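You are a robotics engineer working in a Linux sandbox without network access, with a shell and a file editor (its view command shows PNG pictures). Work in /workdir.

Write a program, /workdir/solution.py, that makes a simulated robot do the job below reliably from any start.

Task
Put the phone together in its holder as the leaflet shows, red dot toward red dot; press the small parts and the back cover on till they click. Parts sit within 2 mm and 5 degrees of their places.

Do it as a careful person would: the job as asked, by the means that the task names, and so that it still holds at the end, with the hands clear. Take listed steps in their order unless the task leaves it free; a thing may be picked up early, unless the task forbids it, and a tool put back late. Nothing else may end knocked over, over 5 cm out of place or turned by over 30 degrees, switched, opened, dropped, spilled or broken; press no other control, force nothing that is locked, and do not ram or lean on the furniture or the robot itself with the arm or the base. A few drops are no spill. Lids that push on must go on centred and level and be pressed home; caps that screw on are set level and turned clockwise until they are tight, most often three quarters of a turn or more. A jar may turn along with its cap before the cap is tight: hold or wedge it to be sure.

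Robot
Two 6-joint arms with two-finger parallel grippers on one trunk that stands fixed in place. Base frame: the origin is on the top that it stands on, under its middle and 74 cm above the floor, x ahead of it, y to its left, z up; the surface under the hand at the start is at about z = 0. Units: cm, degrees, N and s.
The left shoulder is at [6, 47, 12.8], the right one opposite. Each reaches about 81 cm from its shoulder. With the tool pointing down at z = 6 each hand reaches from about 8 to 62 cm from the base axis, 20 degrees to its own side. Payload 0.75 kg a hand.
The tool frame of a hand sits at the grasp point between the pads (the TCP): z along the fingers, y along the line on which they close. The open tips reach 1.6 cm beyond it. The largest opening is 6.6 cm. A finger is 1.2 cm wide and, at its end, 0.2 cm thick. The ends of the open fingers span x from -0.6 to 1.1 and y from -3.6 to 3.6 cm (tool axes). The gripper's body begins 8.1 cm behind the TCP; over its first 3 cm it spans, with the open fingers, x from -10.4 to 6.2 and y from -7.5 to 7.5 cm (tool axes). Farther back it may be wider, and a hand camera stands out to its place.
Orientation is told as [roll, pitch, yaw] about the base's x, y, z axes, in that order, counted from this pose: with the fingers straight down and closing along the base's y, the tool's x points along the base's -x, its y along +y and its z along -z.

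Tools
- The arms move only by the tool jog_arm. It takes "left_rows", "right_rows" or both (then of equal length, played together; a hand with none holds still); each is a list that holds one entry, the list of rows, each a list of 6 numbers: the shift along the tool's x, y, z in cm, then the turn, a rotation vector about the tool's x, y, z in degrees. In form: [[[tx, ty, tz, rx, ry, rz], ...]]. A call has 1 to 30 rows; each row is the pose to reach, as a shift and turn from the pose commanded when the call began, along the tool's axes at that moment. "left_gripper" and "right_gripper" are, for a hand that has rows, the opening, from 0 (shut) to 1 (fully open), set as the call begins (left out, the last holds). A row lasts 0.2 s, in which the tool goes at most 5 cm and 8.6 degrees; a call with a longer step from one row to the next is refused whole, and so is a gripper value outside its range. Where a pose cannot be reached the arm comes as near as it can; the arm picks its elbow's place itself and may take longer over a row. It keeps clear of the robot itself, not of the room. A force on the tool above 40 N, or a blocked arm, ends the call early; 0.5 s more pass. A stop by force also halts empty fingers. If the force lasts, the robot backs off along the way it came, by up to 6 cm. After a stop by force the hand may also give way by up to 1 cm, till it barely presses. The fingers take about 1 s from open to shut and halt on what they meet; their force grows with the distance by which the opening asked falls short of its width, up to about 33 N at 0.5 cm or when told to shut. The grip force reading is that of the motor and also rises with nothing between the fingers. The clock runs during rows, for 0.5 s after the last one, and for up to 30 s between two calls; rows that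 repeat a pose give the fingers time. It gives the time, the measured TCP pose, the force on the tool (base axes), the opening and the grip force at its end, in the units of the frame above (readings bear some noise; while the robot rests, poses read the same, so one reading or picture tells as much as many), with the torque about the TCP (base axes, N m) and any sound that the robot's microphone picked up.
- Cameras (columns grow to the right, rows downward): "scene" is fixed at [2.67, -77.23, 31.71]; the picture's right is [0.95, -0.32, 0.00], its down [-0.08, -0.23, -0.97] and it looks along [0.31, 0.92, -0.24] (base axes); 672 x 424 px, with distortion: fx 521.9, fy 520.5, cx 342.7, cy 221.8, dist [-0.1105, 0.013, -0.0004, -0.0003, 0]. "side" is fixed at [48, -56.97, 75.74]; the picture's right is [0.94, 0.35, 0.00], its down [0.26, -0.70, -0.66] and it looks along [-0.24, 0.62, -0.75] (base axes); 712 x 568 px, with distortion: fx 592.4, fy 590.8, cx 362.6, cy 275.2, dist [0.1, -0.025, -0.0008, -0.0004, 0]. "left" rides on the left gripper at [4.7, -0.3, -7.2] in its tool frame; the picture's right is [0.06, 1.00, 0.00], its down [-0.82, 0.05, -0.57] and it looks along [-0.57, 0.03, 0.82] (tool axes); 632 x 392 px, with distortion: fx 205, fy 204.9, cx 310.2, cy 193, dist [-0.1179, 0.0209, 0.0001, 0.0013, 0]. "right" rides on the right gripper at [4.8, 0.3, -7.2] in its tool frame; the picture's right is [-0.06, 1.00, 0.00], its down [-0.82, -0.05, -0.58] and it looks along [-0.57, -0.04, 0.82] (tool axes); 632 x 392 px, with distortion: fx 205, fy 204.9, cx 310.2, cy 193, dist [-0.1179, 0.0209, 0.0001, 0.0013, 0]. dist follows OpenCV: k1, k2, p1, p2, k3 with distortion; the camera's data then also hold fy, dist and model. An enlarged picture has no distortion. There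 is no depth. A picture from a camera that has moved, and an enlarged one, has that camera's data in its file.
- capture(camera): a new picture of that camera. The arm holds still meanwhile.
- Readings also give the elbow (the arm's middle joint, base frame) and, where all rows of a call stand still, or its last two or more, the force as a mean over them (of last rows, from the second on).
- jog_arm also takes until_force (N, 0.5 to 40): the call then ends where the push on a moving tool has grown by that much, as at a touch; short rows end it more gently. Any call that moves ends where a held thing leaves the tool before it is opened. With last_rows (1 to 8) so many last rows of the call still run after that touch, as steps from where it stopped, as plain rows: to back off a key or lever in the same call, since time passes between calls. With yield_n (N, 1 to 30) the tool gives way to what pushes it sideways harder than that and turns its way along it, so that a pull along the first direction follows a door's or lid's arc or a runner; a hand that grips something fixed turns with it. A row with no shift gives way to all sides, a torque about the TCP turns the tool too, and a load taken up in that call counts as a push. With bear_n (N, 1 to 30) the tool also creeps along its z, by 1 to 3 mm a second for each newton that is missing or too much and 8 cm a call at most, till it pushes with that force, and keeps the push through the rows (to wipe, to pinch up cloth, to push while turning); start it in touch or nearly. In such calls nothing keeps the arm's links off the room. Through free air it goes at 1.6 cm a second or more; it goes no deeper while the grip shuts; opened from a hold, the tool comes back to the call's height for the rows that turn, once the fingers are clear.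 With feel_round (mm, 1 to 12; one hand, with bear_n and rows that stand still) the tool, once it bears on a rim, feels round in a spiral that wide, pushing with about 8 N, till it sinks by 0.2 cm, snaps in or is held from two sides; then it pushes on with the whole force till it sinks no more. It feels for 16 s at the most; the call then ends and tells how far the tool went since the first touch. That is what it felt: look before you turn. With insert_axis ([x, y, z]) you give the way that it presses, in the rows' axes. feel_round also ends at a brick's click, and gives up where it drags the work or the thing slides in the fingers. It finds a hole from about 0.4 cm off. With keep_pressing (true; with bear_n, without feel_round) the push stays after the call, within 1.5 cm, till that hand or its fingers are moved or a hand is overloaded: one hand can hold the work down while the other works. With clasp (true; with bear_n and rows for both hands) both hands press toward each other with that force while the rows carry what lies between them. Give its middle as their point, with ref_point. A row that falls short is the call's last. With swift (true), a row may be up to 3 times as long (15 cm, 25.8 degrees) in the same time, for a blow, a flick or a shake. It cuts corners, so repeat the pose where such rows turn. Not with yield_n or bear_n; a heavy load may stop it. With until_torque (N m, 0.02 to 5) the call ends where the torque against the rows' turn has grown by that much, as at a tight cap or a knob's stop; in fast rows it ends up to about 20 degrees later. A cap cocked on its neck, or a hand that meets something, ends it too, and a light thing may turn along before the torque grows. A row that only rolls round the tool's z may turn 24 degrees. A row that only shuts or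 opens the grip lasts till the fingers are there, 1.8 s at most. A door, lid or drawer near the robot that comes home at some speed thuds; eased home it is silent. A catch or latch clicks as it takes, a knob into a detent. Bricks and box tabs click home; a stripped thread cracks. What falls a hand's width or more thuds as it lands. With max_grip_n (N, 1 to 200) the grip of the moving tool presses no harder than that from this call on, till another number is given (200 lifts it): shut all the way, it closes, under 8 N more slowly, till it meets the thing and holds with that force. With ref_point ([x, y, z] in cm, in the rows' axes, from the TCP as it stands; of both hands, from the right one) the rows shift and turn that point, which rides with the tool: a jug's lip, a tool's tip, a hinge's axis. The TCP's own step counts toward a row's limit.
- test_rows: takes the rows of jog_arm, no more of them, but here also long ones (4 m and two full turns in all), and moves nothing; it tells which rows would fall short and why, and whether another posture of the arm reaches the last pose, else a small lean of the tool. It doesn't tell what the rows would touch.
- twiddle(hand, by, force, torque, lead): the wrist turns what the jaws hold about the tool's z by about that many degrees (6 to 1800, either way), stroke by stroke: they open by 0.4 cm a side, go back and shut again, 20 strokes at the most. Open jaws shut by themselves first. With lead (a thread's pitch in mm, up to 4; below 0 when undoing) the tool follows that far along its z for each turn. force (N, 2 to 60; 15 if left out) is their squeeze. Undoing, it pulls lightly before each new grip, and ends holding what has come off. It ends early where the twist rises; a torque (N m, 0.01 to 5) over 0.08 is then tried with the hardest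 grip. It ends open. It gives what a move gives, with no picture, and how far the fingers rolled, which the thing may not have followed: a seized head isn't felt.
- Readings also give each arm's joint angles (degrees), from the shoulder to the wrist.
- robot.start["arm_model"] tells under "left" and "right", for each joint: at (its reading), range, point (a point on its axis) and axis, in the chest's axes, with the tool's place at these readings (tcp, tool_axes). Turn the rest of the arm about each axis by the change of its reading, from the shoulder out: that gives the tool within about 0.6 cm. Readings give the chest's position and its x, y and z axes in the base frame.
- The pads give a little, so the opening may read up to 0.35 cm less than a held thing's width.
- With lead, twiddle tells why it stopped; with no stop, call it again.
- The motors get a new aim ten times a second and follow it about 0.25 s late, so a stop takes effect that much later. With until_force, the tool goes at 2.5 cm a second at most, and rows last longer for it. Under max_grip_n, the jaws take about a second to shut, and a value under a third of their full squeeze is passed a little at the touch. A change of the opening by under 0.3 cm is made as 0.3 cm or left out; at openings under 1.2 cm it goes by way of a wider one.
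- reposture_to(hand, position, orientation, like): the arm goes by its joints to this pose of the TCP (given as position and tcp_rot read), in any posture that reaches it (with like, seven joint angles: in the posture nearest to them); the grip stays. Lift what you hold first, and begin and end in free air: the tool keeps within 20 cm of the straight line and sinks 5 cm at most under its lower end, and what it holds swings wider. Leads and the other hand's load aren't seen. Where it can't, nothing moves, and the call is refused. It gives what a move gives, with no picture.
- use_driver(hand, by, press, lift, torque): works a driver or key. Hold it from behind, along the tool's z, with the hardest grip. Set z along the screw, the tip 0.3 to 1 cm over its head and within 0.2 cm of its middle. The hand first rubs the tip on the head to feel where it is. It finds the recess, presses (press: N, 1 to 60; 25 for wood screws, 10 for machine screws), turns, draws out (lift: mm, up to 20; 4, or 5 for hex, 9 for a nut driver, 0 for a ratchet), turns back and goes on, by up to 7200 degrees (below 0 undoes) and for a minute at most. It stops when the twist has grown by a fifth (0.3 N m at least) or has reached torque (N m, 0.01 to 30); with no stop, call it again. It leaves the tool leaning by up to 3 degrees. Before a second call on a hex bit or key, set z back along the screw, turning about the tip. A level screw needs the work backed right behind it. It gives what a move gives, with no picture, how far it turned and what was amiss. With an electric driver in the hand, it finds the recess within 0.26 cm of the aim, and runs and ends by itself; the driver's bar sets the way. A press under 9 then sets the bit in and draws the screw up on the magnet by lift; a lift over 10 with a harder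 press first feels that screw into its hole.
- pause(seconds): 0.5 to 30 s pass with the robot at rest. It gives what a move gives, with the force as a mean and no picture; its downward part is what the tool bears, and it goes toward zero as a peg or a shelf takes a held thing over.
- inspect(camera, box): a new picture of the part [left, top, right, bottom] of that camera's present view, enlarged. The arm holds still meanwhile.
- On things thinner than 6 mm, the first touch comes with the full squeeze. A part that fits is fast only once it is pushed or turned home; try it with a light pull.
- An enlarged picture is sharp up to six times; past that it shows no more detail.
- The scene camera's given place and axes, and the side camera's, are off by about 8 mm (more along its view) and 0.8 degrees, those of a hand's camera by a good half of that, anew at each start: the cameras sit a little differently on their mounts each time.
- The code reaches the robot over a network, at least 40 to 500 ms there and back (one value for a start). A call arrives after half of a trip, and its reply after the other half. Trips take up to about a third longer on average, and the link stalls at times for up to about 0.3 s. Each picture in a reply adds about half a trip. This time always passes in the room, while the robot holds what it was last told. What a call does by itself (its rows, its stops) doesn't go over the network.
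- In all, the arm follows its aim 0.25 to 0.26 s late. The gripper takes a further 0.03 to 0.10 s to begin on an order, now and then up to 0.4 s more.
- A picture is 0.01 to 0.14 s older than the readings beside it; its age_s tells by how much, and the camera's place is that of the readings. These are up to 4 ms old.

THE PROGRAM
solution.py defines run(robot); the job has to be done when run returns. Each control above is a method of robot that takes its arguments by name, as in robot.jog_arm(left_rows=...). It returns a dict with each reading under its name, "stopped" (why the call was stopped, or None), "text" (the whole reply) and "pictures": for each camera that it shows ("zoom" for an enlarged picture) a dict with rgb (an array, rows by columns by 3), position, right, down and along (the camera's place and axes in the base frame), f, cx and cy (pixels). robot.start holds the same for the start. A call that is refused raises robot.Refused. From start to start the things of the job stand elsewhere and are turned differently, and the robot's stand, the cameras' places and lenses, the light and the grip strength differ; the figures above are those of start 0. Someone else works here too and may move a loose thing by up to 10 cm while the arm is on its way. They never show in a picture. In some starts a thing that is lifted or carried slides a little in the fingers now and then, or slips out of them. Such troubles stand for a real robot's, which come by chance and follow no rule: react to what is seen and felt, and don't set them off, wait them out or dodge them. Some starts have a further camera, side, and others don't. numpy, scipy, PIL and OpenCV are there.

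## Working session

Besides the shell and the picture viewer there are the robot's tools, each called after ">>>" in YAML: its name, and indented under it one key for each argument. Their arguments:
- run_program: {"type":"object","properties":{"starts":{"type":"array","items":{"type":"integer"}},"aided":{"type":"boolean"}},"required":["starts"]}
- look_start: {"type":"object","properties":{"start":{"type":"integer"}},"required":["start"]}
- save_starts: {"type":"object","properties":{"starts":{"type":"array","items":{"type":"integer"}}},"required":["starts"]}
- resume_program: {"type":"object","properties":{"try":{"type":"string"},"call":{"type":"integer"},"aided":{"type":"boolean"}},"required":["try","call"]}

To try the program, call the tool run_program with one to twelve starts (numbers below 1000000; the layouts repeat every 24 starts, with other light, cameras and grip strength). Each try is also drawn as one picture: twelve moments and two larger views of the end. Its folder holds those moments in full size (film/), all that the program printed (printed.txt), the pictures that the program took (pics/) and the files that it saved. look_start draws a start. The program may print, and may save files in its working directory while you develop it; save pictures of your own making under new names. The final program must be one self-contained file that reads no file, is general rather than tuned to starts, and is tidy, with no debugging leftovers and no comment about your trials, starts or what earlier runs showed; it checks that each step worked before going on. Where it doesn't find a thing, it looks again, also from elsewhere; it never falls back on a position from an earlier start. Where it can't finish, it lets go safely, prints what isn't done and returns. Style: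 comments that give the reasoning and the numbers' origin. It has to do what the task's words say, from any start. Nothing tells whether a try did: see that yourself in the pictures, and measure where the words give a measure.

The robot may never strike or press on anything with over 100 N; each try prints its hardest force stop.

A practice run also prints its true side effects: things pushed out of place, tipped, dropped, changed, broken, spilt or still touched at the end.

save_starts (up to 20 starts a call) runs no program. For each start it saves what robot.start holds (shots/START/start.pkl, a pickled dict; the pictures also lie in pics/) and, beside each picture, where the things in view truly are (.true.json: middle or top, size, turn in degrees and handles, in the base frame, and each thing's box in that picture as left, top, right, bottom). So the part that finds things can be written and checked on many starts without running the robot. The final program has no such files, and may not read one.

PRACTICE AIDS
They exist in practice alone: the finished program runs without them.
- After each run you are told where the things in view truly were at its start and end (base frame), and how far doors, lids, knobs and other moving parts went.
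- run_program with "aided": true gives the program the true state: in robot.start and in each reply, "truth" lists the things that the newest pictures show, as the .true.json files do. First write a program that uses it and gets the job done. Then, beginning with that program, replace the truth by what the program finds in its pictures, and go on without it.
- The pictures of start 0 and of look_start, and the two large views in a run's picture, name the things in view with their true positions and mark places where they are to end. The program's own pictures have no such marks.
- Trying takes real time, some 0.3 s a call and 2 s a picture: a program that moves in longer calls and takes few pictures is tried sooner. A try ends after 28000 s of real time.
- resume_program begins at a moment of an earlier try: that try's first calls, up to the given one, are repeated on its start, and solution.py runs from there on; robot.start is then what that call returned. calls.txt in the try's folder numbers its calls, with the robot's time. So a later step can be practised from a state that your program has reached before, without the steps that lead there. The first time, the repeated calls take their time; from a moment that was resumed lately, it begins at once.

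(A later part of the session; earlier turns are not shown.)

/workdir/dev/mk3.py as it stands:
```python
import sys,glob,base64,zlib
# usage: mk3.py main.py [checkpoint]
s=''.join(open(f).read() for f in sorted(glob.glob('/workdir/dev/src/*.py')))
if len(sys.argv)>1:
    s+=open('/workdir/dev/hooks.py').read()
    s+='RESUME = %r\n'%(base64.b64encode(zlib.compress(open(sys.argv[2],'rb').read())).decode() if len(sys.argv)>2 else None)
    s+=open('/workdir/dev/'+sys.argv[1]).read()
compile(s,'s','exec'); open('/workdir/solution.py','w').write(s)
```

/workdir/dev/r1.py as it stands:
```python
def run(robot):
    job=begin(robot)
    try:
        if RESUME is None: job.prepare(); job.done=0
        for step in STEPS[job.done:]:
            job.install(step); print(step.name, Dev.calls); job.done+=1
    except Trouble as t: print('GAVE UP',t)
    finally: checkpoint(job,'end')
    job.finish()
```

```bash
cd /workdir/dev; cat -n src/f_job.py | sed -n 1,260p
```

```text
     1	
     2	
     3	# ---------------------------------------------------------------- the job
     4	
     5	TRANSIT = 6.0  # height of the fingertips on the way: well over the holder with all on it
     6	OVERLAP = 0.75  # how far the fingertips reach down past a part's rim: it may slide by 0.5 cm
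     7	OWN = np.eye(4)
     8	# How far a thing may be from where it is expected (cm and degrees, in its own frame).
     9	LYING = [0.04, 0.04, 0.001, 0.01, 0.01, 0.7]
    10	HELD, SLID = [0.1, 0.04, 0.03, 0.5, 1.5, 1.0], [0.1, 0.1, 0.5, 6, 6, 2]
    11	LET_GO, ASKEW = [0.1, 0.1, 0.03, 1, 1, 3], [0.4, 0.4, 0.3, 8, 8, 10]
    12	HOME = [0.04, 0.04, 0.02, 0.3, 0.3, 1.5]
    13	FINE = (0.12, 0.07, 0.04, 0.03)  # search widths (cm) for edges that are about where expected
    14	
    15	
    16	class Job:
    17	    def __init__(self, robot):
    18	        self.link = Link(robot)
    19	        self.arms = {side: Arm(self.link, side) for side in BOARDS}
    20	        self.holder = Thing("holder", HOLDER)
    21	        self.things = {"holder": self.holder}
    22	        for side, size in BOARDS.items():
    23	            self.things[side] = Thing(side, board(*size))
    24	        for step in STEPS:
    25	            self.things[step.name] = Thing(step.name, SHAPES[step.name], self.things[step.board],
    26	                                           pose(*step.slot, PEDESTAL), LYING)
    27	
    28	    def on(self, site):
    29	        return [thing for thing in self.things.values() if thing.site is site]
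    30	
    31	    def place_of(self, step):
    32	        """Where a part comes to rest when it is laid in."""
    33	        return self.things[step.seat].pose @ pose(*step.place) @ pose(z=step.catch)
    34	
    35	    def lose(self, part, why):
    36	        """From now on the part is its own site, which has to be searched for."""
    37	        part.put(None, part.pose)
    38	        raise Trouble(f"the {part.name} {why}")
    39	
    40	    # ---- looking
    41	
    42	    def survey(self, arm, site):
    43	        """Finds a board or the holder from high above."""
    44	        holder = site is self.holder
    45	        size, height, side = ((15.3, 7.7), PAD, 0) if holder else (BOARDS[site.name], 0.4, arm.sign)
    46	        for x, y in ((24, 3), (16, 0), (32, 6)) if holder else ((24, 24), (15, 24), (32, 30), (22, 38)):
    47	            arm.travel(pose(x, y * arm.sign, 26 if holder else 30))
    48	            view, old = arm.picture(), site.home
    49	            rough = likeliest_place(view, *size, height, side)[1]
    50	            found = []
    51	            for flip in range(0, 360, 90 if abs(size[0] - size[1]) < 2 else 180):
    52	                site.put(None, rough @ pose(yaw=flip))
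    53	                loose = {site: ([1.5, 1.5, 1.5, 4, 4, 4], inv(site.pose) @ view.pose)}
    54	                fit([view], [site], loose, (2, 1.4, 0.8, 0.5))
    55	                share = fit([view], self.on(site), loose, (0.7, 0.5, 0.3))
    56	                # The holder's ends differ by the red dot alone.
    57	                dot = view.colours(view.project(apply(site.local, [[[8.7, 0, 0.87]]])))[0, 0] @ RED
    58	                found.append((dot if holder else share, max(share, site.share), site.local))
    59	            _, share, seen = max(found, key=lambda candidate: candidate[0])
    60	            site.put(None, old)
    61	            if share > 0.5:
    62	                if old is None or not holder:
    63	                    # What tilts the site in the picture is the hand's own error.
    64	                    hand = pose(*arm.pose[:3, 3])
    65	                    upright = twist([0, 0, 0, *np.degrees(np.cross(seen[:3, 2], [0, 0, 1]))])
    66	                    level = hand @ upright @ inv(hand) @ seen
    67	                    site.home = pose(*level[:2, 3], 0, yaw_of(level))
    68	                    arm.errors.pop(site.name, None)
    69	                site.local = seen
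    70	                arm.correct([view], site)
    71	                return
    72	        raise Trouble(f"the {site.name} {'was' if holder else 'board was'} not found")
    73	
    74	    def locate(self, arm, site):
    75	        """Measures the hand's pose from the whole picture, after a long move."""
    76	        view, found = arm.picture().without(self.on(arm)), []
    77	        loose = {site: ([1, 1, 0.5, 1.5, 1.5, 1.5], inv(site.home) @ arm.pose)}
    78	        for x, y, coarse in ((0, 0, 0), (0, 0, 1), (1, 0, 0), (-1, 0, 0), (0, 1, 0), (0, -1, 0)):
    79	            site.local = pose(x, y) @ site.home
    80	            if coarse:
    81	                fit([view], [site], loose, (3, 2.5, 2, 1.4, 1))
    82	            share = fit([view], self.on(site), loose, (1, 0.7, 0.5, 0.35, 0.2, 0.1))
    83	            # A part that is missing must not hide that the site itself fits.
    84	            found.append((max(share, 0.7 * site.share), site.local))
    85	            if share > 0.75:
    86	                break
    87	        share, seen = max(found, key=lambda candidate: candidate[0])
    88	        site.local = seen if share > 0.45 else site.home
    89	        arm.correct([view], site)
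    90	        return view if share > 0.45 else None
    91	
    92	    def look(self, arm, site, at, doubt=0.3, unsure=()):
    93	        """Measures the hand's pose finely from a thing and what is round it; these may have moved too.
    94	
    95	        What the hand holds is measured as well. Things whose place is unsure are left out.
    96	        """
    97	        view = arm.picture(at.corners(max(1.2, 3.5 - at.shape.half.max())))
    98	        for part in self.on(arm):
    99	            self.check_hold(arm, part, view)
   100	        rest, things = view.without([*self.on(arm), *unsure]), [t for t in self.on(site) if t not in unsure]
   101	        loose = {site: (doubt * np.array([1, 1, 0.7, 1.5, 1.5, 2]), inv(site.home) @ arm.pose)}
   102	        fit([rest], things, loose, doubt * np.array([1.5, 1, 0.6]))
   103	        loose.update({thing: (thing.play, OWN) for thing in things if thing.play})
   104	        if fit([rest], things, loose, FINE) < 0.3:
   105	            site.local = site.home
   106	            raise Trouble(f"the {arm.side} hand lost sight of the {site.name}")
   107	        arm.correct([view], site)
   108	        return view
   109	
   110	    def measure(self, view, thing, play, far_play=None):
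   111	        """Measures a thing's pose in a view whose own pose is known; returns how well it fits.
   112	
   113	        far_play is tried too, from several sides, and taken where it fits clearly better.
   114	        """
   115	        others = [other for other in self.on(thing.site) if other is not thing]
   116	        best = fit([view], [thing], {thing: (play, OWN)}, FINE, others), thing.local
   117	        bar = best[0] + 0.08
   118	        for seed in (np.zeros(3), *np.eye(3), *-np.eye(3)) if far_play else ():
   119	            if bar > 0.95:
   120	                break
   121	            thing.local = thing.home @ pose(*seed * far_play[:3])
   122	            share = fit([view], [thing], {thing: (far_play, OWN)}, (0.5, 0.35, 0.2, *FINE), others)
   123	            if share > bar:
   124	                best, bar = (share, thing.local), share + 0.02
   125	        thing.share, thing.local = best
   126	        return thing.share
   127	
   128	    def check_hold(self, arm, part, view):
   129	        """Measures a part in the fingers, where it may have slid or from which it may be gone."""
   130	        if arm.reading("opening") < 0.4:
   131	            self.lose(part, "slipped out of the fingers")
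   132	        if self.measure(view, part, HELD, SLID) < 0.4:
   133	            raise Trouble(f"the {part.name} is not seen well in the fingers")
   134	        # The camera looks at it aslant, so a slide down would pass for a shift sideways.
   135	        if np.linalg.norm((inv(part.home) @ part.local)[:3, 3]) > 0.08:
   136	            self.measure(view, part, SLID)
   137	            part.home = part.local
   138	
   139	    def search(self, arm, part):
   140	        """Looks for a part round the place where it was last, and makes it a site there."""
   141	        last = part.home
   142	        known = [thing.pose[:3, 3] for thing in self.things.values()
   143	                 if thing.base and np.abs(thing.shape.half / part.shape.half - 1).max() < 0.3]
   144	        self.clear(arm)
   145	        arm.grip(FULL_OPENING)
   146	        for y in last[1, 3] + np.array([0, 12, -12]) * arm.sign:
   147	            # The leaflet stands some 15 cm behind the holder; the camera sees wide to both sides.
   148	            x = np.clip(last[0, 3], 15, self.holder.home[0, 3] + 6)
   149	            arm.travel(pose(x, y, 15, -90 * arm.sign))
   150	            for x in last[0, 3] + np.array([0, 13, -13]):
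   151	                wide = arm.picture(rectangle(pose(x, y), *[8 + part.shape.half.max() / 2] * 2))
   152	                for rough in likely_poses(wide, part.shape, (x, y), 7.5, 3):
   153	                    part.put(None, rough)
   154	                    if all(np.linalg.norm((place - rough[:3, 3])[:2]) > 1.2 for place in known):
   155	                        if self.recognise(arm, part, yaw_of(last)):
   156	                            return
   157	        part.put(None, last)
   158	        raise Trouble(f"the {part.name} was not found")
   159	
   160	    def recognise(self, arm, part, yaw):
   161	        """Tries a part's rough pose on a close picture. Of turns that fit alike, the nearest to yaw wins."""
   162	        view, rough, found = arm.picture(part.corners(1.5)), part.home, []
   163	        for flip in range(0, 360, 90 if np.ptp(part.shape.half) < 0.1 else 180):
   164	            part.put(None, rough @ pose(yaw=flip))
   165	            level = [0.5, 0.5, 0.8, 1, 1, 10]
   166	            fit([view], [part], {part: (level, OWN)}, (0.5, 0.35, 0.2))
   167	            share = self.measure(view, part, level, [0.5, 0.5, 0.8, 12, 12, 10])
   168	            found.append((share - abs(wrap(yaw_of(part.local) - yaw)) / 1500, share, part.local))
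   169	        _, share, seen = max(found, key=lambda candidate: candidate[0])
   170	        if share > 0.7:
   171	            part.put(None, seen)
   172	            arm.errors.pop(part.name, None)
   173	            arm.correct([view], part)
   174	        return share > 0.7
   175	
   176	    # ---- moving
   177	
   178	    def rise(self, arm):
   179	        if arm.pose[2, 3] < TRANSIT - 1:
   180	            arm.travel(pose(z=TRANSIT - arm.pose[2, 3]) @ arm.pose, 1.5)
   181	
   182	    def park(self, arm):
   183	        self.rise(arm)
   184	        arm.travel(pose(28, 42 * arm.sign, 22), 4)
   185	
   186	    def clear(self, arm):
   187	        """Takes the other arm out of this one's way, and this one up."""
   188	        for other in self.arms.values():
   189	            if other is not arm and (other.pose[1, 3] * other.sign < 38 or other.pose[2, 3] < 15):
   190	                self.park(other)
   191	        self.rise(arm)
   192	
   193	    def approach(self, arm, site, goal, opening=None):
   194	        """Brings the hand over goal at the height for transit."""
   195	        self.clear(arm)
   196	        over = pose(z=TRANSIT - goal[2, 3]) @ goal
   197	        arm.recall(site, over)
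   198	        arm.travel(over, opening=opening)
   199	        arm.aim(arm.command)
   200	
   201	    def arrive(self, arm, site, goal, opening=None):
   202	        """Approaches goal, given in the site's frame, and returns a view of the site from there."""
   203	        for again in (False, True):
   204	            if again:
   205	                self.clear(arm)
   206	                self.survey(arm, site)
   207	            self.approach(arm, site, site.pose @ goal, opening)
   208	            view = self.locate(arm, site)
   209	            if view:
   210	                return view
   211	            if site.name in SHAPES:
   212	                break
   213	        raise Trouble(f"the {arm.side} hand does not see the {site.name}")
   214	
   215	    def hand_on(self, arm, step, spot, turned, beside=0.0):
   216	        """The hand's pose in a part's frame, leaning as far as the reach to its seat calls for.
   217	
   218	        The lowest corner of leaning fingers is what touches, so that comes to the spot, or beside
   219	        it by this much toward the low side.
   220	        """
   221	        seat, error = self.place_of(step), (arm.shift, arm.turn)
   222	        arm.recall(self.holder, seat)
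   223	        upright = min((pose(*spot, 90 * turned + flip) for flip in (0, 180)),
   224	                      key=lambda T: abs(arm.wound(seat @ T)))
   225	        lean = arm.lean_for(pose(z=1) @ seat @ upright, [0, 1, 0], EASY_STRETCH)
   226	        arm.shift, arm.turn = error
   227	        low = -np.sign(lean[2, 0]) * min(1, tilt_of(lean) / 5)
   228	        hand = upright @ pose(low * beside) @ lean @ pose(-0.5 * low)
   229	        return pose(z=spot[2] - lowest(hand)) @ hand
   230	
   231	    def rehearse(self, arm, step, grip):
   232	        """Measures the arm's error at the place of a part that will hide the holder."""
   233	        goal = pose(z=1.3) @ self.place_of(step) @ grip
   234	        self.arrive(arm, self.holder, inv(self.holder.pose) @ goal, FULL_OPENING)
   235	        arm.travel(goal, 1.0)
   236	        self.look(arm, self.holder, self.holder)
   237	
   238	    def pick(self, arm, step, turned):
   239	        part = self.things[step.name]
   240	        site, stray = part.site, part.base is None
   241	        # A stray lies on something, so the fingertips go down till they meet that.
   242	        depth = FOOT - 0.2 if stray else step.rim - OVERLAP
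   243	        grip, width = self.hand_on(arm, step, (0, 0, depth), turned, 0.15), 2 * part.shape.half[1 - turned]
   244	        if part.shape.half.max() > 5 and not stray:
   245	            self.rehearse(arm, step, grip)
   246	
   247	        def hand_at(height):
   248	            """The grip, drawn back till the fingertips are this high over the part's rim."""
   249	            return part.pose @ pose(z=step.rim - depth + height) @ grip
   250	
   251	        view = self.arrive(arm, site, inv(site.pose) @ hand_at(0), min(FULL_OPENING, width + 1.0))
   252	        if not stray and self.measure(view, part, LYING, [0.6, 0.6, 0.001, 0.01, 0.01, 8]) < 0.5:
   253	            self.lose(part, "is not in its place on the board")
   254	        part.home = part.local
   255	        arm.travel(hand_at(1.3), 1.5)
   256	        self.look(arm, site, part)
   257	        arm.settle(hand_at(0.5), 0.1, 0.15)
   258	        self.look(arm, site, part, 0.12)
   259	        if part.share < 0.5:
   260	            self.lose(part, "is not where it was")
```

```bash
cd /workdir/dev; cat -n src/f_job.py | sed -n 260,490p
```

```text
   260	            self.lose(part, "is not where it was")
   261	        if FULL_OPENING - width < 0.5:
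   262	            arm.settle(hand_at(0.15), 0.04, 0.06, lane=0.1)
   263	            self.look(arm, site, part, 0.08)
   264	            arm.settle(part.pose @ grip, 0.1, 0.06, lane=0.06)
   265	        elif stray:
   266	            arm.settle(hand_at(0.1), 0.1, 0.08)
   267	            arm.settle(part.pose @ grip, 0.1, 0.05, lane=0.12)
   268	        else:
   269	            arm.settle(hand_at(-0.2), 0.12, 0.15)
   270	            arm.settle(part.pose @ grip, 0.1, 0.07)
   271	        arm.grip(0)
   272	        # The pads give, so the opening reads up to 0.35 cm short.
   273	        if not -0.45 < arm.reading("opening") - width < 0.15:
   274	            self.lose(part, "was not caught by the fingers")
   275	        if not stray:
   276	            part.play = [0.15, 0.15, 0.01, 0.5, 0.5, 2]
   277	        self.look(arm, site, part, 0.1)
   278	        part.put(arm, inv(arm.pose) @ part.pose)
   279	        arm.travel(pose(z=2.5) @ arm.pose, 0.7)
   280	        self.check_hold(arm, part, arm.picture(part.corners(0.5)))
   281	
   282	    def place(self, arm, step):
   283	        """Lets a part go just over its place: the pockets leave no room for the fingers."""
   284	        part, holder = self.things[step.name], self.holder
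   285	        ledge = PAD if step.seat == "holder" else self.things["frame"].pose[2, 3] + WALL
   286	        half = part.shape.half.max()
   287	
   288	        def hand_at(height):
   289	            """The hand for the part over its place, this much higher than where it is let go."""
   290	            place = self.place_of(step)
   291	            # A part that has tipped in the fingers is levelled as far as the arm's reach allows.
   292	            lean = arm.lean_for(pose(z=1) @ place @ inv(part.local), [0, 1, 0], FULL_STRETCH)
   293	            hand = inv(part.local) @ lean
   294	            hand = pose(*-(hand @ part.local)[:3, 3]) @ hand
   295	            sag = apply(hand @ part.local, rectangle(OWN, *part.shape.half))[:, 2].min()
   296	            return pose(z=height + max(0.1 - sag, ledge + 0.13 - lowest(place @ hand))) @ place @ hand
   297	
   298	        if half > 5:
   299	            self.approach(arm, holder, hand_at(0))
   300	            arm.recall(holder, hand_at(0))
   301	        else:
   302	            self.arrive(arm, holder, inv(holder.pose) @ hand_at(0))
   303	        self.check_hold(arm, part, arm.picture(part.corners(1.0)))
   304	        arm.travel(hand_at(1.2), 1.0)
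   305	        self.look(arm, holder, part)
   306	        arm.settle(hand_at(0.3), 0.1, 0.15)
   307	        self.look(arm, holder, part, 0.12)
   308	        # The pockets and sockets leave 0.35 to 0.5 mm a side.
   309	        turn = min(0.7, np.degrees(0.02 / half))
   310	        for _ in range(4):
   311	            arm.settle(hand_at(0), 0.025, 0.07, turn, lane=0.05)
   312	            self.look(arm, holder, part, 0.05)
   313	            miss = np.abs(arm.miss(hand_at(0)))
   314	            if np.hypot(*miss[:2]) < 0.032 and miss[2] < 0.15 and miss[5] < 1.3 * turn:
   315	                break
   316	        start, width = arm.pose, arm.reading("opening")
   317	        arm.grip(FULL_OPENING)
   318	        part.put(self.things[step.seat], pose(*step.place) @ pose(z=step.catch), LET_GO)
   319	        if width > 5.9:
   320	            # The open fingers clear the frame and the cover by only 1 mm, so they creep up past them.
   321	            top = self.place_of(step)[2, 3] + step.rim
   322	            arm.settle(pose(z=top + 0.1 - lowest(start)) @ start, 0.1, 0.08, lane=0.07)
   323	        arm.travel(pose(z=1.5) @ start, 0.7)
   324	
   325	    def offsets(self, arm, step):
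   326	        """Looks at a part that was laid in; returns how far its corners are off their places."""
   327	        part, corners = self.things[step.name], rectangle(OWN, *self.things[step.name].shape.half)
   328	        view = self.look(arm, self.holder, part, unsure=[part])
   329	        if self.measure(view, part, LET_GO, ASKEW) < 0.55:
   330	            self.lose(part, "is not seen in its place")
   331	        return apply(inv(part.home) @ part.local, corners) - corners
   332	
   333	    def touch(self, arm, part, hand):
   334	        """Brings the shut fingertips to just over a part that is laid in; hand counts in its frame."""
   335	        if np.linalg.norm((arm.pose - part.pose @ hand)[:2, 3]) > 1.0:
   336	            arm.travel(pose(z=1.3) @ part.pose @ hand, 1.5)
   337	            self.look(arm, self.holder, part, unsure=[part])
   338	        arm.grip(0)
   339	        arm.settle(pose(z=0.5) @ part.pose @ hand, 0.1, 0.15)
   340	        arm.settle(pose(z=0.12) @ part.pose @ hand, 0.07, 0.08, lane=0.1)
   341	
   342	    def press_strip(self):
   343	        """One hand holds the main board down by its shield while the other presses the strip home.
   344	
   345	        The strip's catch bears on the main board, which only lies in the frame and would tip: 5 N
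   346	        at the far plug, 7.6 cm before the board's edge, need 12 N at the shield, 3.1 cm behind it.
   347	        """
   348	        back = inv(self.things["frame"].pose)
   349	        pressing, holding = sorted(self.arms.values(), key=lambda arm: apply(back, arm.chain.shoulder)[0])
   350	        for arm, name, spot in ((holding, "shield", pose(1.1, 0.5, 0.093, 180)),
   351	                                (pressing, "connector strip", pose(-1.7, 0, 0.025))):
   352	            # With their tips 8 cm apart, the grippers clear each other when both lean back by 38
   353	            # degrees. The corner on the camera's side is then what touches.
   354	            part, hand = self.things[name], spot @ twist([0, 0, 0, 0, -38, 0]) @ pose(0.5)
   355	            over = pose(z=4) @ part.pose @ pose(-2 * spot[0, 0]) @ hand
   356	            arm.recall(self.holder, over)
   357	            arm.travel(over, 2.0, FULL_OPENING)
   358	            arm.aim(arm.command)
   359	            if not self.locate(arm, self.holder):
   360	                raise Trouble(f"the {arm.side} hand does not see the holder")
   361	            self.touch(arm, part, hand)
   362	        joints = holding.joints
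   363	        holding.bear(joints, 6, 14, 24, 24)
   364	        pressing.push()
   365	        holding.bear(joints, 14, 6, 0)
   366	        self.rise(holding)
   367	        self.park(pressing)
   368	        self.rise(holding)
   369	
   370	    def seat(self, arm, step):
   371	        """Checks a part that was laid in, draws it into place where it hangs, and presses it home."""
   372	        part, pressed = self.things[step.name], False
   373	        top = min(part.shape.top, step.rim + 0.1)
   374	        for _ in range(7):
   375	            if arm.pose[2, 3] > TRANSIT - 1:
   376	                hand = self.place_of(step) @ self.hand_on(arm, step, (0, 0, top), step.turned)
   377	                self.arrive(arm, self.holder, inv(self.holder.pose) @ hand, FULL_OPENING)
   378	                arm.travel(pose(z=2) @ hand, 1.0)
   379	            off = self.offsets(arm, step)
   380	            level, high = np.hypot(*off[:, :2].T), np.abs(off[:, 2]).max()
   381	            if self.link.clicked or not step.catch and level.max() < 0.17 and high < 0.17:
   382	                part.home, part.play = pose(*step.place), HOME if step.catch else LYING
   383	                part.local = pose(*part.local[:2, 3], step.place[2], yaw_of(part.local))
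   384	                return
   385	            if level.max() > 0.8:
   386	                break
   387	            # The sockets' lead-ins take up about 1 mm. After a press in vain it is centred first.
   388	            pressed = step.catch and (level.mean() < 0.07 or level.max() < 0.2 and not pressed)
   389	            if pressed and step.name == "connector strip":
   390	                self.press_strip()
   391	                continue
   392	            # It is drawn at the middle, or toward the corner that is farthest off, which also turns it.
   393	            weights = 0.25 + 0.6 * (level - level.mean()) / (level.sum() + 1e-6) * (not pressed)
   394	            spot = weights @ rectangle(pose(z=top), *part.shape.half)
   395	            self.touch(arm, part, self.hand_on(arm, step, spot, step.turned))
   396	            if pressed:
   397	                arm.push()
   398	            else:
   399	                arm.drag(-self.place_of(step)[:2, :2] @ (weights @ off)[:2], 3 if step.catch else 5)
   400	            arm.travel(pose(z=1.7) @ arm.pose, 0.7)
   401	            arm.grip(FULL_OPENING)
   402	        self.lose(part, "does not go into its place")
   403	
   404	    def put_back(self, arm, step):
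   405	        """Lets a part go low over the pedestal that it came from."""
   406	        part, site = self.things[step.name], self.things[step.board]
   407	        hand = pose(*step.slot, PEDESTAL + 0.3) @ inv(part.home)
   408	        self.arrive(arm, site, hand)
   409	        arm.travel(site.pose @ hand, 1.0)
   410	        arm.grip(FULL_OPENING)
   411	        part.put(None, site.pose @ pose(*step.slot, PEDESTAL))
   412	        self.rise(arm)
   413	
   414	    def regain(self, arm, part):
   415	        """After a trouble: notes whether the hand still has the part, and takes the hand up."""
   416	        self.link.call("pause", seconds=1.0)
   417	        opening = arm.reading("opening")
   418	        if part.base is arm and opening < 0.4:
   419	            part.put(None, part.pose)
   420	        if part.base is not arm and arm.reading("gripper_force") > 3 and opening > 0.4:
   421	            arm.grip(opening + 0.8)
   422	        self.rise(arm)
   423	
   424	    def install(self, step):
   425	        """Takes one part from wherever it is into its place, and starts over from there if need be."""
   426	        arm, part = self.arms[step.board], self.things[step.name]
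   427	        self.link.clicked, strays, held = False, 0, 0
   428	        for attempt in range(8):
   429	            try:
   430	                if attempt:
   431	                    self.regain(arm, part)
   432	                held = (held + 1) * (part.base is arm)
   433	                if held == 2:
   434	                    self.put_back(arm, step)
   435	                if part.base is None:
   436	                    self.search(arm, part)
   437	                    # Something may stand in the fingers' way, so every other time they go across.
   438	                    across, strays = strays % 2 and part.shape.half.max() < 3.2, strays + 1
   439	                    self.pick(arm, step, step.turned != across)
   440	                elif part.base is self.things[step.board]:
   441	                    self.pick(arm, step, step.turned)
   442	                if part.base is arm:
   443	                    self.place(arm, step)
   444	                self.seat(arm, step)
   445	                return
   446	            except Trouble as trouble:
   447	                print(f"Trying again, since {trouble}.")
   448	        raise Trouble(f"the {part.name} could not be put in")
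   449	
   450	    def prepare(self):
   451	        """Finds each hand camera's place on its hand, then the boards and the holder."""
   452	        for arm in self.arms.values():
   453	            for x, y in ((28, 42), (18, 46), (34, 34)):
   454	                arm.aim(pose(x, y * arm.sign, 22))
   455	                if arm.calibrate():
   456	                    break
   457	            else:
   458	                raise Trouble(f"the {arm.side} camera does not see its fingers")
   459	        for side, arm in self.arms.items():
   460	            self.survey(arm, self.things[side])
   461	            self.survey(arm, self.holder)
   462	            self.park(arm)
   463	
   464	    def finish(self):
   465	        """Puts back what a hand still holds and takes both hands clear."""
   466	        for arm in sorted(self.arms.values(), key=lambda arm: arm.pose[2, 3]):
   467	            try:
   468	                for step in STEPS:
   469	                    if self.things[step.name].base is arm:
   470	                        self.put_back(arm, step)
   471	                self.park(arm)
   472	            except Trouble as trouble:
   473	                print(f"The {arm.side} hand is not clear, since {trouble}.")
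   474	
   475	
   476	def run(robot):
   477	    job, to_do = Job(robot), list(STEPS)
   478	    try:
   479	        job.prepare()
   480	        while to_do:
   481	            job.install(to_do[0])
   482	            print(f"The {to_do.pop(0).name} is in its place.")
   483	    except Trouble as trouble:
   484	        print(f"Giving up, since {trouble}. Not done: {', '.join(step.name for step in to_do)}.")
   485	    job.finish()
```

```bash
cd /workdir/dev; cp -r src src_v8; python3 mk3.py r1.py
```

```text
(no output)
```

>>> run_program:
  starts: [0,2,3,10]

```text
start 0: the program ran to its end; ended at 1464 s after 987 calls; force stops 0; side effects: none; picture: runs/098_start0/film.png
truly, at the start (base frame, cm): phone frame middle [28.1, 29.3, 1.8], turned -79.0 degrees; main board middle [36.6, 37.7, 1.5], turned -79.0 degrees; charging board middle [33.8, -10.2, 1.6], turned -84.0 degrees; phone battery middle [25.6, -30.5, 1.6], turned -84.0 degrees; large camera middle [38.1, 30.3, 1.6], turned -79.0 degrees; small camera middle [39.1, 24.8, 1.6], turned -79.0 degrees; loudspeaker middle [32.0, -15.8, 1.6], turned -84.0 degrees; vibration motor middle [36.8, -15.3, 1.6], turned -84.0 degrees; board shield middle [37.8, -25.9, 1.4], turned -84.0 degrees; connector strip middle [33.0, -26.3, 1.3], turned -84.0 degrees; back cover middle [24.2, -16.8, 1.5], turned -84.0 degrees; blue parts board middle [30.3, -21.4, 0.7], turned -84.0 degrees; blue parts board middle [33.2, 30.4, 0.7], turned -79.0 degrees; leaflet middle [62.0, 4.0, 13.3], turned -87.0 degrees
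truly, at the end (base frame, cm): 
frame 119
main board 192
charging board 275
large camera 348
small camera 422
shield 490
vibration motor 558
loudspeaker 665
battery 715
Trying again, since the right arm was stopped: stopped in row 13 (right hand): the held thing left the tool; the commanded pose is now the measured one.
Trying again, since the right arm was stopped: stopped (right hand): the arm was blocked (hand on something outside); the commanded pose is now the measured one.
Trying again, since the right arm was stopped: stopped in row 2 (right hand): the held thing left the tool; the commanded pose is now the measured one.
Trying again, since the connector strip was not caught by the fingers.
Trying again, since the connector strip was not caught by the fingers.
Trying again, since the connector strip was not caught by the fingers.
Trying again, since the connector strip was not caught by the fingers.
Trying again, since the connector strip was not caught by the fingers.
GAVE UP the connector strip could not be put in

start 2: the program ran to its end; ended at 1368 s after 1055 calls; force stops 0; side effects: none; picture: runs/098_start2/film.png
truly, at the start (base frame, cm): phone frame middle [26.2, 28.5, 1.8], turned -114.0 degrees; main board middle [38.0, 30.5, 1.5], turned -114.0 degrees; charging board middle [33.2, -15.9, 1.6], turned -115.0 degrees; phone battery middle [15.8, -29.3, 1.6], turned -115.0 degrees; large camera middle [35.0, 23.6, 1.6], turned -114.0 degrees; small camera middle [32.7, 18.4, 1.6], turned -114.0 degrees; loudspeaker middle [28.8, -19.8, 1.6], turned -115.0 degrees; vibration motor middle [33.1, -21.9, 1.6], turned -115.0 degrees; board shield middle [28.7, -31.5, 1.4], turned -115.0 degrees; connector strip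 middle [24.3, -29.5, 1.3], turned -115.0 degrees; back cover middle [21.6, -16.8, 1.5], turned -115.0 degrees; blue parts board middle [24.5, -23.8, 0.7], turned -115.0 degrees; leaflet middle [58.3, 12.4, 13.3], turned -95.0 degrees; blue parts board middle [31.0, 26.4, 0.7], turned -114.0 degrees
truly, at the end (base frame, cm): phone frame middle [28.9, 3.5, 2.4], turned -90.0 degrees; main board middle [28.8, -1.2, 2.4], turned -90.0 degrees; charging board middle [28.8, 9.1, 2.4], turned -90.0 degrees; phone battery middle [28.9, 4.5, 2.5], turned -90.0 degrees; large camera middle [30.7, -0.2, 2.6], turned -90.0 degrees; small camera middle [30.7, -2.1, 2.6], turned -90.0 degrees; loudspeaker middle [27.4, 9.0, 2.5], turned -89.0 degrees; vibration motor middle [30.4, 9.1, 2.5], turned -89.0 degrees; board shield middle [27.2, -0.8, 2.5], turned -91.0 degrees; connector strip middle [29.1, 4.5, 2.6], turned -90.0 degrees; back cover middle [28.9, 3.5, 2.9], turned -90.0 degrees; blue parts board middle [30.9, 26.5, 0.7], turned -114.0 degrees; blue parts board middle [24.5, -23.8, 0.7], turned -115.0 degrees; leaflet middle [58.3, 12.4, 13.3], turned -95.0 degrees
Trying again, since the left arm was stopped: stopped in row 11 (left hand): the held thing left the tool; the commanded pose is now the measured one.
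Trying again, since the frame slipped out of the fingers.
frame 170
main board 215
charging board 262
large camera 335
small camera 437
shield 533
vibration motor 599
loudspeaker 691
battery 763
connector strip 948
back cover 1052

start 3: the program ran to its end; ended at 309 s after 290 calls; force stops 0; side effects: none; picture: runs/098_start3/film.png
truly, at the start (base frame, cm): phone frame middle [28.8, 25.7, 1.8], turned -73.0 degrees; main board middle [36.4, 34.9, 1.5], turned -73.0 degrees; charging board middle [41.7, -21.5, 1.6], turned -99.0 degrees; phone battery middle [28.8, -39.2, 1.6], turned -99.0 degrees; large camera middle [38.6, 27.7, 1.6], turned -73.0 degrees; small camera middle [40.3, 22.3, 1.6], turned -73.0 degrees; loudspeaker middle [38.6, -26.5, 1.6], turned -99.0 degrees; vibration motor middle [43.3, -27.2, 1.6], turned -99.0 degrees; board shield middle [41.7, -37.7, 1.4], turned -99.0 degrees; connector strip middle [37.0, -37.0, 1.3], turned -99.0 degrees; back cover middle [30.8, -25.5, 1.5], turned -99.0 degrees; leaflet middle [59.8, -0.5, 13.3], turned -91.0 degrees; blue parts board middle [35.6, -31.5, 0.7], turned -99.0 degrees; blue parts board middle [33.7, 27.2, 0.7], turned -73.0 degrees
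truly, at the end (base frame, cm): phone frame middle [28.5, 22.7, 1.8], turned -76.0 degrees; main board middle [36.4, 34.9, 1.5], turned -73.0 degrees; charging board middle [41.7, -21.5, 1.6], turned -99.0 degrees; phone battery middle [28.8, -39.2, 1.6], turned -99.0 degrees; large camera middle [38.6, 27.7, 1.6], turned -73.0 degrees; small camera middle [40.2, 22.3, 1.6], turned -73.0 degrees; loudspeaker middle [38.6, -26.5, 1.6], turned -99.0 degrees; vibration motor middle [43.3, -27.2, 1.6], turned -99.0 degrees; board shield middle [41.7, -37.7, 1.4], turned -99.0 degrees; connector strip middle [37.0, -37.0, 1.3], turned -99.0 degrees; back cover middle [30.8, -25.5, 1.5], turned -99.0 degrees; blue parts board middle [35.6, -31.5, 0.7], turned -99.0 degrees; blue parts board middle [33.7, 27.2, 0.7], turned -73.0 degrees
Trying again, since the left arm was stopped: stopped in row 4 (left hand): the held thing left the tool; the commanded pose is now the measured one.
Trying again, since the frame slipped out of the fingers.
Trying again, since the frame was not found.
Trying again, since the frame was not found.
Trying again, since the frame was not found.
Trying again, since the frame was not found.
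Trying again, since the frame was not found.
Trying again, since the frame was not found.
GAVE UP the frame could not be put in

start 10: the program ran to its end; ended at 2223 s after 1523 calls; force stops 0; side effects: none; picture: runs/098_start10/film.png
truly, at the start (base frame, cm): phone frame middle [20.4, 29.7, 1.8], turned -72.0 degrees; main board middle [27.8, 39.1, 1.5], turned -72.0 degrees; charging board middle [22.3, -11.3, 1.6], turned -91.0 degrees; phone battery middle [11.7, -30.5, 1.6], turned -91.0 degrees; large camera middle [30.2, 31.9, 1.6], turned -72.0 degrees; small camera middle [32.0, 26.5, 1.6], turned -72.0 degrees; loudspeaker middle [19.8, -16.6, 1.6], turned -91.0 degrees; vibration motor middle [24.6, -16.7, 1.6], turned -91.0 degrees; board shield middle [24.3, -27.3, 1.4], turned -91.0 degrees; connector strip middle [19.5, -27.2, 1.3], turned -91.0 degrees; back cover middle [12.0, -16.7, 1.5], turned -91.0 degrees; leaflet middle [44.4, -5.1, 13.3], turned -92.0 degrees; blue parts board middle [17.4, -22.0, 0.7], turned -91.0 degrees; blue parts board middle [25.3, 31.3, 0.7], turned -72.0 degrees
truly, at the end (base frame, cm): phone frame middle [23.9, 3.5, 2.4], turned -90.0 degrees; main board middle [23.8, -1.2, 2.4], turned -90.0 degrees; charging board middle [23.8, 9.2, 2.4], turned -90.0 degrees; phone battery middle [23.9, 4.6, 2.5], turned -90.0 degrees; large camera middle [25.7, -0.2, 2.6], turned -90.0 degrees; small camera middle [25.7, -2.1, 2.6], turned -90.0 degrees; loudspeaker middle [22.4, 9.1, 2.5], turned -90.0 degrees; vibration motor middle [25.4, 9.1, 2.5], turned -90.0 degrees; board shield middle [22.2, -0.8, 2.5], turned -90.0 degrees; connector strip middle [24.1, 4.4, 2.8], turned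 -90.0 degrees; back cover middle [11.8, -16.7, 1.5], turned -91.0 degrees; blue parts board middle [25.2, 31.4, 0.7], turned -71.0 degrees; blue parts board middle [17.3, -22.0, 0.7], turned -91.0 degrees; leaflet middle [44.4, -5.1, 13.3], turned -92.0 degrees
frame 124
main board 176
charging board 300
large camera 367
small camera 457
shield 532
vibration motor 592
loudspeaker 697
battery 765
Trying again, since the right arm was stopped: stopped (right hand): the held thing left the tool; the commanded pose is now the measured one.
Trying again, since the connector strip slipped out of the fingers.
Trying again, since the right hand lost sight of the connector strip.
Trying again, since the connector strip was not caught by the fingers.
Trying again, since the connector strip was not caught by the fingers.
Trying again, since the connector strip was not caught by the fingers.
Trying again, since the connector strip was not caught by the fingers.
Trying again, since the connector strip does not go into its place.
GAVE UP the connector strip could not be put in
```

```bash
cd /workdir/runs; ls 098_start0 | head -80 | tr '\n' ' '; echo; grep -vE "trace|grip|measure" 098_start0/log.txt | awk -F'[][ ]' '$2>=715' | cut -c1-220 | head -120
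```

```text
calls.txt cp_117.pkl cp_119.pkl cp_141.pkl cp_190.pkl cp_192.pkl cp_216.pkl cp_24.pkl cp_273.pkl cp_275.pkl cp_299.pkl cp_328.pkl cp_348.pkl cp_371.pkl cp_395.pkl cp_422.pkl cp_446.pkl cp_465.pkl cp_490.pkl cp_512.pkl cp_534.pkl cp_558.pkl cp_580.pkl cp_624.pkl cp_665.pkl cp_686.pkl cp_70.pkl cp_713.pkl cp_715.pkl cp_740.pkl cp_743.pkl cp_748.pkl cp_758.pkl cp_763.pkl cp_797.pkl cp_802.pkl cp_831.pkl cp_836.pkl cp_864.pkl cp_869.pkl cp_903.pkl cp_908.pkl cp_943.pkl cp_948.pkl cp_984.pkl film film.png log.txt ov pics printed.txt solution.py 
[715 1022s]   look right holder 164 share 0.85 shift [-0.04  0.35 -0.08] turn [-0.85 -0.49  3.13] z 4.34 | fram 0.86 [ 3 -1  1] | main 0.86 [ 3 -3 -1] | char 0.71 [ 4 -3 -2] | batt 1.00 [0 0 0]
[715 1022s]   OFFSETS battery share 1.00 off [-0.01  0.01  0.   -0.84 -0.16 -0.35]
[715 1022s] !! PRINT battery 715
[715 1022s] == checkpoint 715 pick connector strip cpu 11
[720 1029s]   locate right right True 166 share 1.00 shift [ 0.17 -0.24 -0.15] turn [-1.2  -0.79  0.74]
[723 1033s]   look right right 168 share 1.00 shift [ 0.15 -0.21 -0.19] turn [-1.27 -0.7   0.84] z 2.90 | conn 1.00 [ 0 -1  0]
[726 1036s]   settle True 3 calls [0.1  0.15] {} z 2.03 miss [-0.03 -0.03  0.03] [-0.1  0.   0.1] F [1.1, 0.5, -1.5]
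[728 1037s]   look right right 169 share 1.00 shift [ 0.17 -0.19 -0.17] turn [-1.28 -0.7   0.85] z 2.11 | conn 1.00 [0 0 0]
[731 1040s]   settle True 3 calls [0.12 0.15] {} z 1.33 miss [ 0.05 -0.02  0.01] [-0.1  0.1  0. ] F [0.1, -0.5, 0.6]
[734 1043s]   settle True 3 calls [0.1  0.07] {} z 0.78 miss [ 0.03 -0.05  0.02] [-0.1  0.1  0.1] F [-0.7, 0.9, -0.1]
[737 1046s]   look right right 170 share 0.99 shift [ 0.15 -0.2  -0.2 ] turn [-1.3  -0.7   0.86] z 0.79 | conn 0.99 [ 0 -3 -1]
[740 1050s] == checkpoint 740 place connector strip cpu 12
[743 1057s] == checkpoint 743 search connector strip cpu 12
[748 1062s] == checkpoint 748 pick connector strip cpu 13
[752 1071s]   locate right connector strip True 174 share 0.81 shift [1.22 1.31 0.01] turn [-0.41  0.22  2.41]
[755 1074s]   look right connector strip 175 share 0.79 shift [ 1.03  1.37 -0.21] turn [-0.51  0.23  2.07] z 2.40
[758 1080s] == checkpoint 758 search connector strip cpu 13
[763 1087s] == checkpoint 763 pick connector strip cpu 14
[767 1094s]   locate right connector strip True 178 share 1.00 shift [ 0.72  1.56 -0.45] turn [-1.2   0.17  2.55]
[770 1097s]   look right connector strip 179 share 0.91 shift [ 0.6   1.5  -0.43] turn [-1.21  0.14  2.71] z 1.42
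[772 1099s]   settle True 2 calls [0.1  0.15] {} z 0.29 miss [ 0.01 -0.08  0.06] [-0.1  0.3  0. ] F [0.5, 0.1, 0.1]
[774 1100s]   look right connector strip 180 share 0.93 shift [ 0.56  1.52 -0.42] turn [-1.21  0.13  2.76] z 0.36
[779 1105s]   settle True 5 calls [0.1  0.08] {} z -0.11 miss [-0.01 -0.06  0.06] [-0.   0.2  0.1] F [-3.6, -5.2, 0.4]
[794 1142s]   settle False 15 calls [0.1  0.05] {'lane': 0.12} z -0.49 miss [ 0.   -0.06  0.35] [ 0.1  0.1 -0. ] F [-0.9, -3.0, 6.6]
[797 1148s] == checkpoint 797 search connector strip cpu 14
[802 1153s] == checkpoint 802 pick connector strip cpu 15
[806 1159s]   locate right connector strip True 183 share 1.00 shift [ 0.2   1.5  -0.51] turn [-1.7  0.1  3.3]
[809 1162s]   look right connector strip 184 share 0.88 shift [ 0.09  1.39 -0.49] turn [-1.66  0.07  3.47] z 1.07
[811 1164s]   settle True 2 calls [0.1  0.15] {} z 0.18 miss [ 0.02  0.01 -0.02] [-0.2  0.1  0.1] F [-1.1, -1.4, 0.8]
[813 1166s]   look right connector strip 185 share 0.90 shift [ 0.02  1.37 -0.51] turn [-1.65  0.07  3.51] z 0.12
[815 1168s]   settle True 2 calls [0.1  0.08] {} z -0.22 miss [ 0.03 -0.06  0.02] [-0.1  0.2 -0.1] F [-1.5, -2.7, 0.5]
[828 1199s]   settle False 13 calls [0.1  0.05] {'lane': 0.12} z -0.60 miss [ 0.04 -0.05  0.4 ] [ 0.2 -0.  -0. ] F [0.8, -0.2, 6.5]
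[829 1201s] !! PRINT Trying again, since the connector strip was not caught by the fingers.
[831 1206s] == checkpoint 831 search connector strip cpu 15
[836 1211s] == checkpoint 836 pick connector strip cpu 16
[840 1217s]   locate right connector strip True 188 share 1.00 shift [-0.26  1.24 -0.59] turn [-1.95  0.06  4.1 ]
[843 1221s]   look right connector strip 189 share 0.91 shift [-0.41  1.11 -0.63] turn [-1.88  0.04  4.21] z 0.93
[844 1222s]   settle True 1 calls [0.1  0.15] {} z 0.04 miss [-0.04 -0.06  0.07] [0.1 0.3 0.2] F [-4.5, -5.2, 0.6]
[846 1223s]   look right connector strip 190 share 0.90 shift [-0.43  1.11 -0.63] turn [-1.86  0.03  4.24] z 0.12
[847 1224s]   settle True 1 calls [0.1  0.08] {} z -0.36 miss [-0.02  0.07  0.07] [-0.1 -0.3  0.1] F [-0.2, 0.0, 2.1]
[861 1260s]   settle False 14 calls [0.1  0.05] {'lane': 0.12} z -0.74 miss [0.01 0.06 0.42] [ 0.1 -0.3  0. ] F [0.3, 1.0, 7.5]
[862 1262s] !! PRINT Trying again, since the connector strip was not caught by the fingers.
[864 1266s] == checkpoint 864 search connector strip cpu 16
[869 1271s] == checkpoint 869 pick connector strip cpu 17
[873 1276s]   locate right connector strip True 193 share 1.00 shift [-0.65  0.92 -0.68] turn [-2.12 -0.04  4.76]
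[876 1280s]   look right connector strip 194 share 0.90 shift [-0.81  0.79 -0.64] turn [-1.98 -0.06  4.9 ] z 0.92
[883 1287s]   settle True 7 calls [0.1  0.15] {} z -0.01 miss [-0.   -0.09  0.04] [ 0.1  0.3 -0. ] F [-2.2, -3.3, -0.7]
[885 1288s]   look right connector strip 195 share 0.90 shift [-0.8   0.78 -0.66] turn [-1.96 -0.06  4.97] z 0.04
[887 1291s]   settle True 2 calls [0.1  0.08] {} z -0.41 miss [ 0.05 -0.    0.06] [-0.  -0.  -0.1] F [-1.9, -1.6, 1.5]
[900 1322s]   settle False 13 calls [0.1  0.05] {'lane': 0.12} z -0.79 miss [ 0.04 -0.02  0.44] [ 0.5 -0.  -0.1] F [1.8, 0.6, 4.3]
[901 1325s] !! PRINT Trying again, since the connector strip was not caught by the fingers.
[903 1329s] == checkpoint 903 search connector strip cpu 17
[908 1334s] == checkpoint 908 pick connector strip cpu 18
[912 1339s]   locate right connector strip True 198 share 1.00 shift [-1.    0.55 -0.75] turn [-2.23 -0.1   5.47]
[915 1343s]   look right connector strip 199 share 0.90 shift [-1.17  0.38 -0.74] turn [-2.09 -0.11  5.69] z 0.97
[918 1346s]   settle True 3 calls [0.1  0.15] {} z -0.10 miss [ 0.02 -0.08 -0.01] [ 0.1  0.1 -0.1] F [-1.4, -2.8, 1.0]
[920 1347s]   look right connector strip 200 share 0.91 shift [-1.19  0.38 -0.74] turn [-2.06 -0.12  5.77] z -0.12
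[927 1354s]   settle True 7 calls [0.1  0.08] {} z -0.50 miss [0.1  0.02 0.07] [-0.1 -0.1 -0. ] F [0.0, -1.9, -0.4]
[940 1386s]   settle False 13 calls [0.1  0.05] {'lane': 0.12} z -0.88 miss [ 0.11 -0.01  0.42] [ 0.4 -0.1 -0. ] F [1.3, 1.0, 4.6]
[941 1388s] !! PRINT Trying again, since the connector strip was not caught by the fingers.
[943 1392s] == checkpoint 943 search connector strip cpu 18
[948 1397s] == checkpoint 948 pick connector strip cpu 19
[952 1404s]   locate right connector strip True 203 share 1.00 shift [-1.44  0.11 -0.75] turn [-2.29 -0.15  6.33]
[955 1407s]   look right connector strip 204 share 0.91 shift [-1.58 -0.07 -0.8 ] turn [-2.15 -0.16  6.51] z 0.62
[958 1410s]   settle True 3 calls [0.1  0.15] {} z -0.13 miss [-0.01 -0.05  0.04] [-0.1  0.   0. ] F [-1.3, -3.8, 0.9]
[960 1412s]   look right connector strip 205 share 0.90 shift [-1.63 -0.02 -0.78] turn [-2.11 -0.16  6.55] z -0.09
[970 1422s]   settle True 10 calls [0.1  0.08] {} z -0.53 miss [0.09 0.02 0.07] [-0.2 -0.1 -0.1] F [1.8, 1.2, 4.0]
[983 1453s]   settle False 13 calls [0.1  0.05] {'lane': 0.12} z -0.91 miss [ 0.07 -0.    0.44] [ 0.2 -0.  -0.1] F [-0.9, -3.4, 3.9]
[984 1455s] !! PRINT Trying again, since the connector strip was not caught by the fingers.
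[984 1455s] !! PRINT GAVE UP the connector strip could not be put in
[984 1455s] == checkpoint 984 end cpu 19
```

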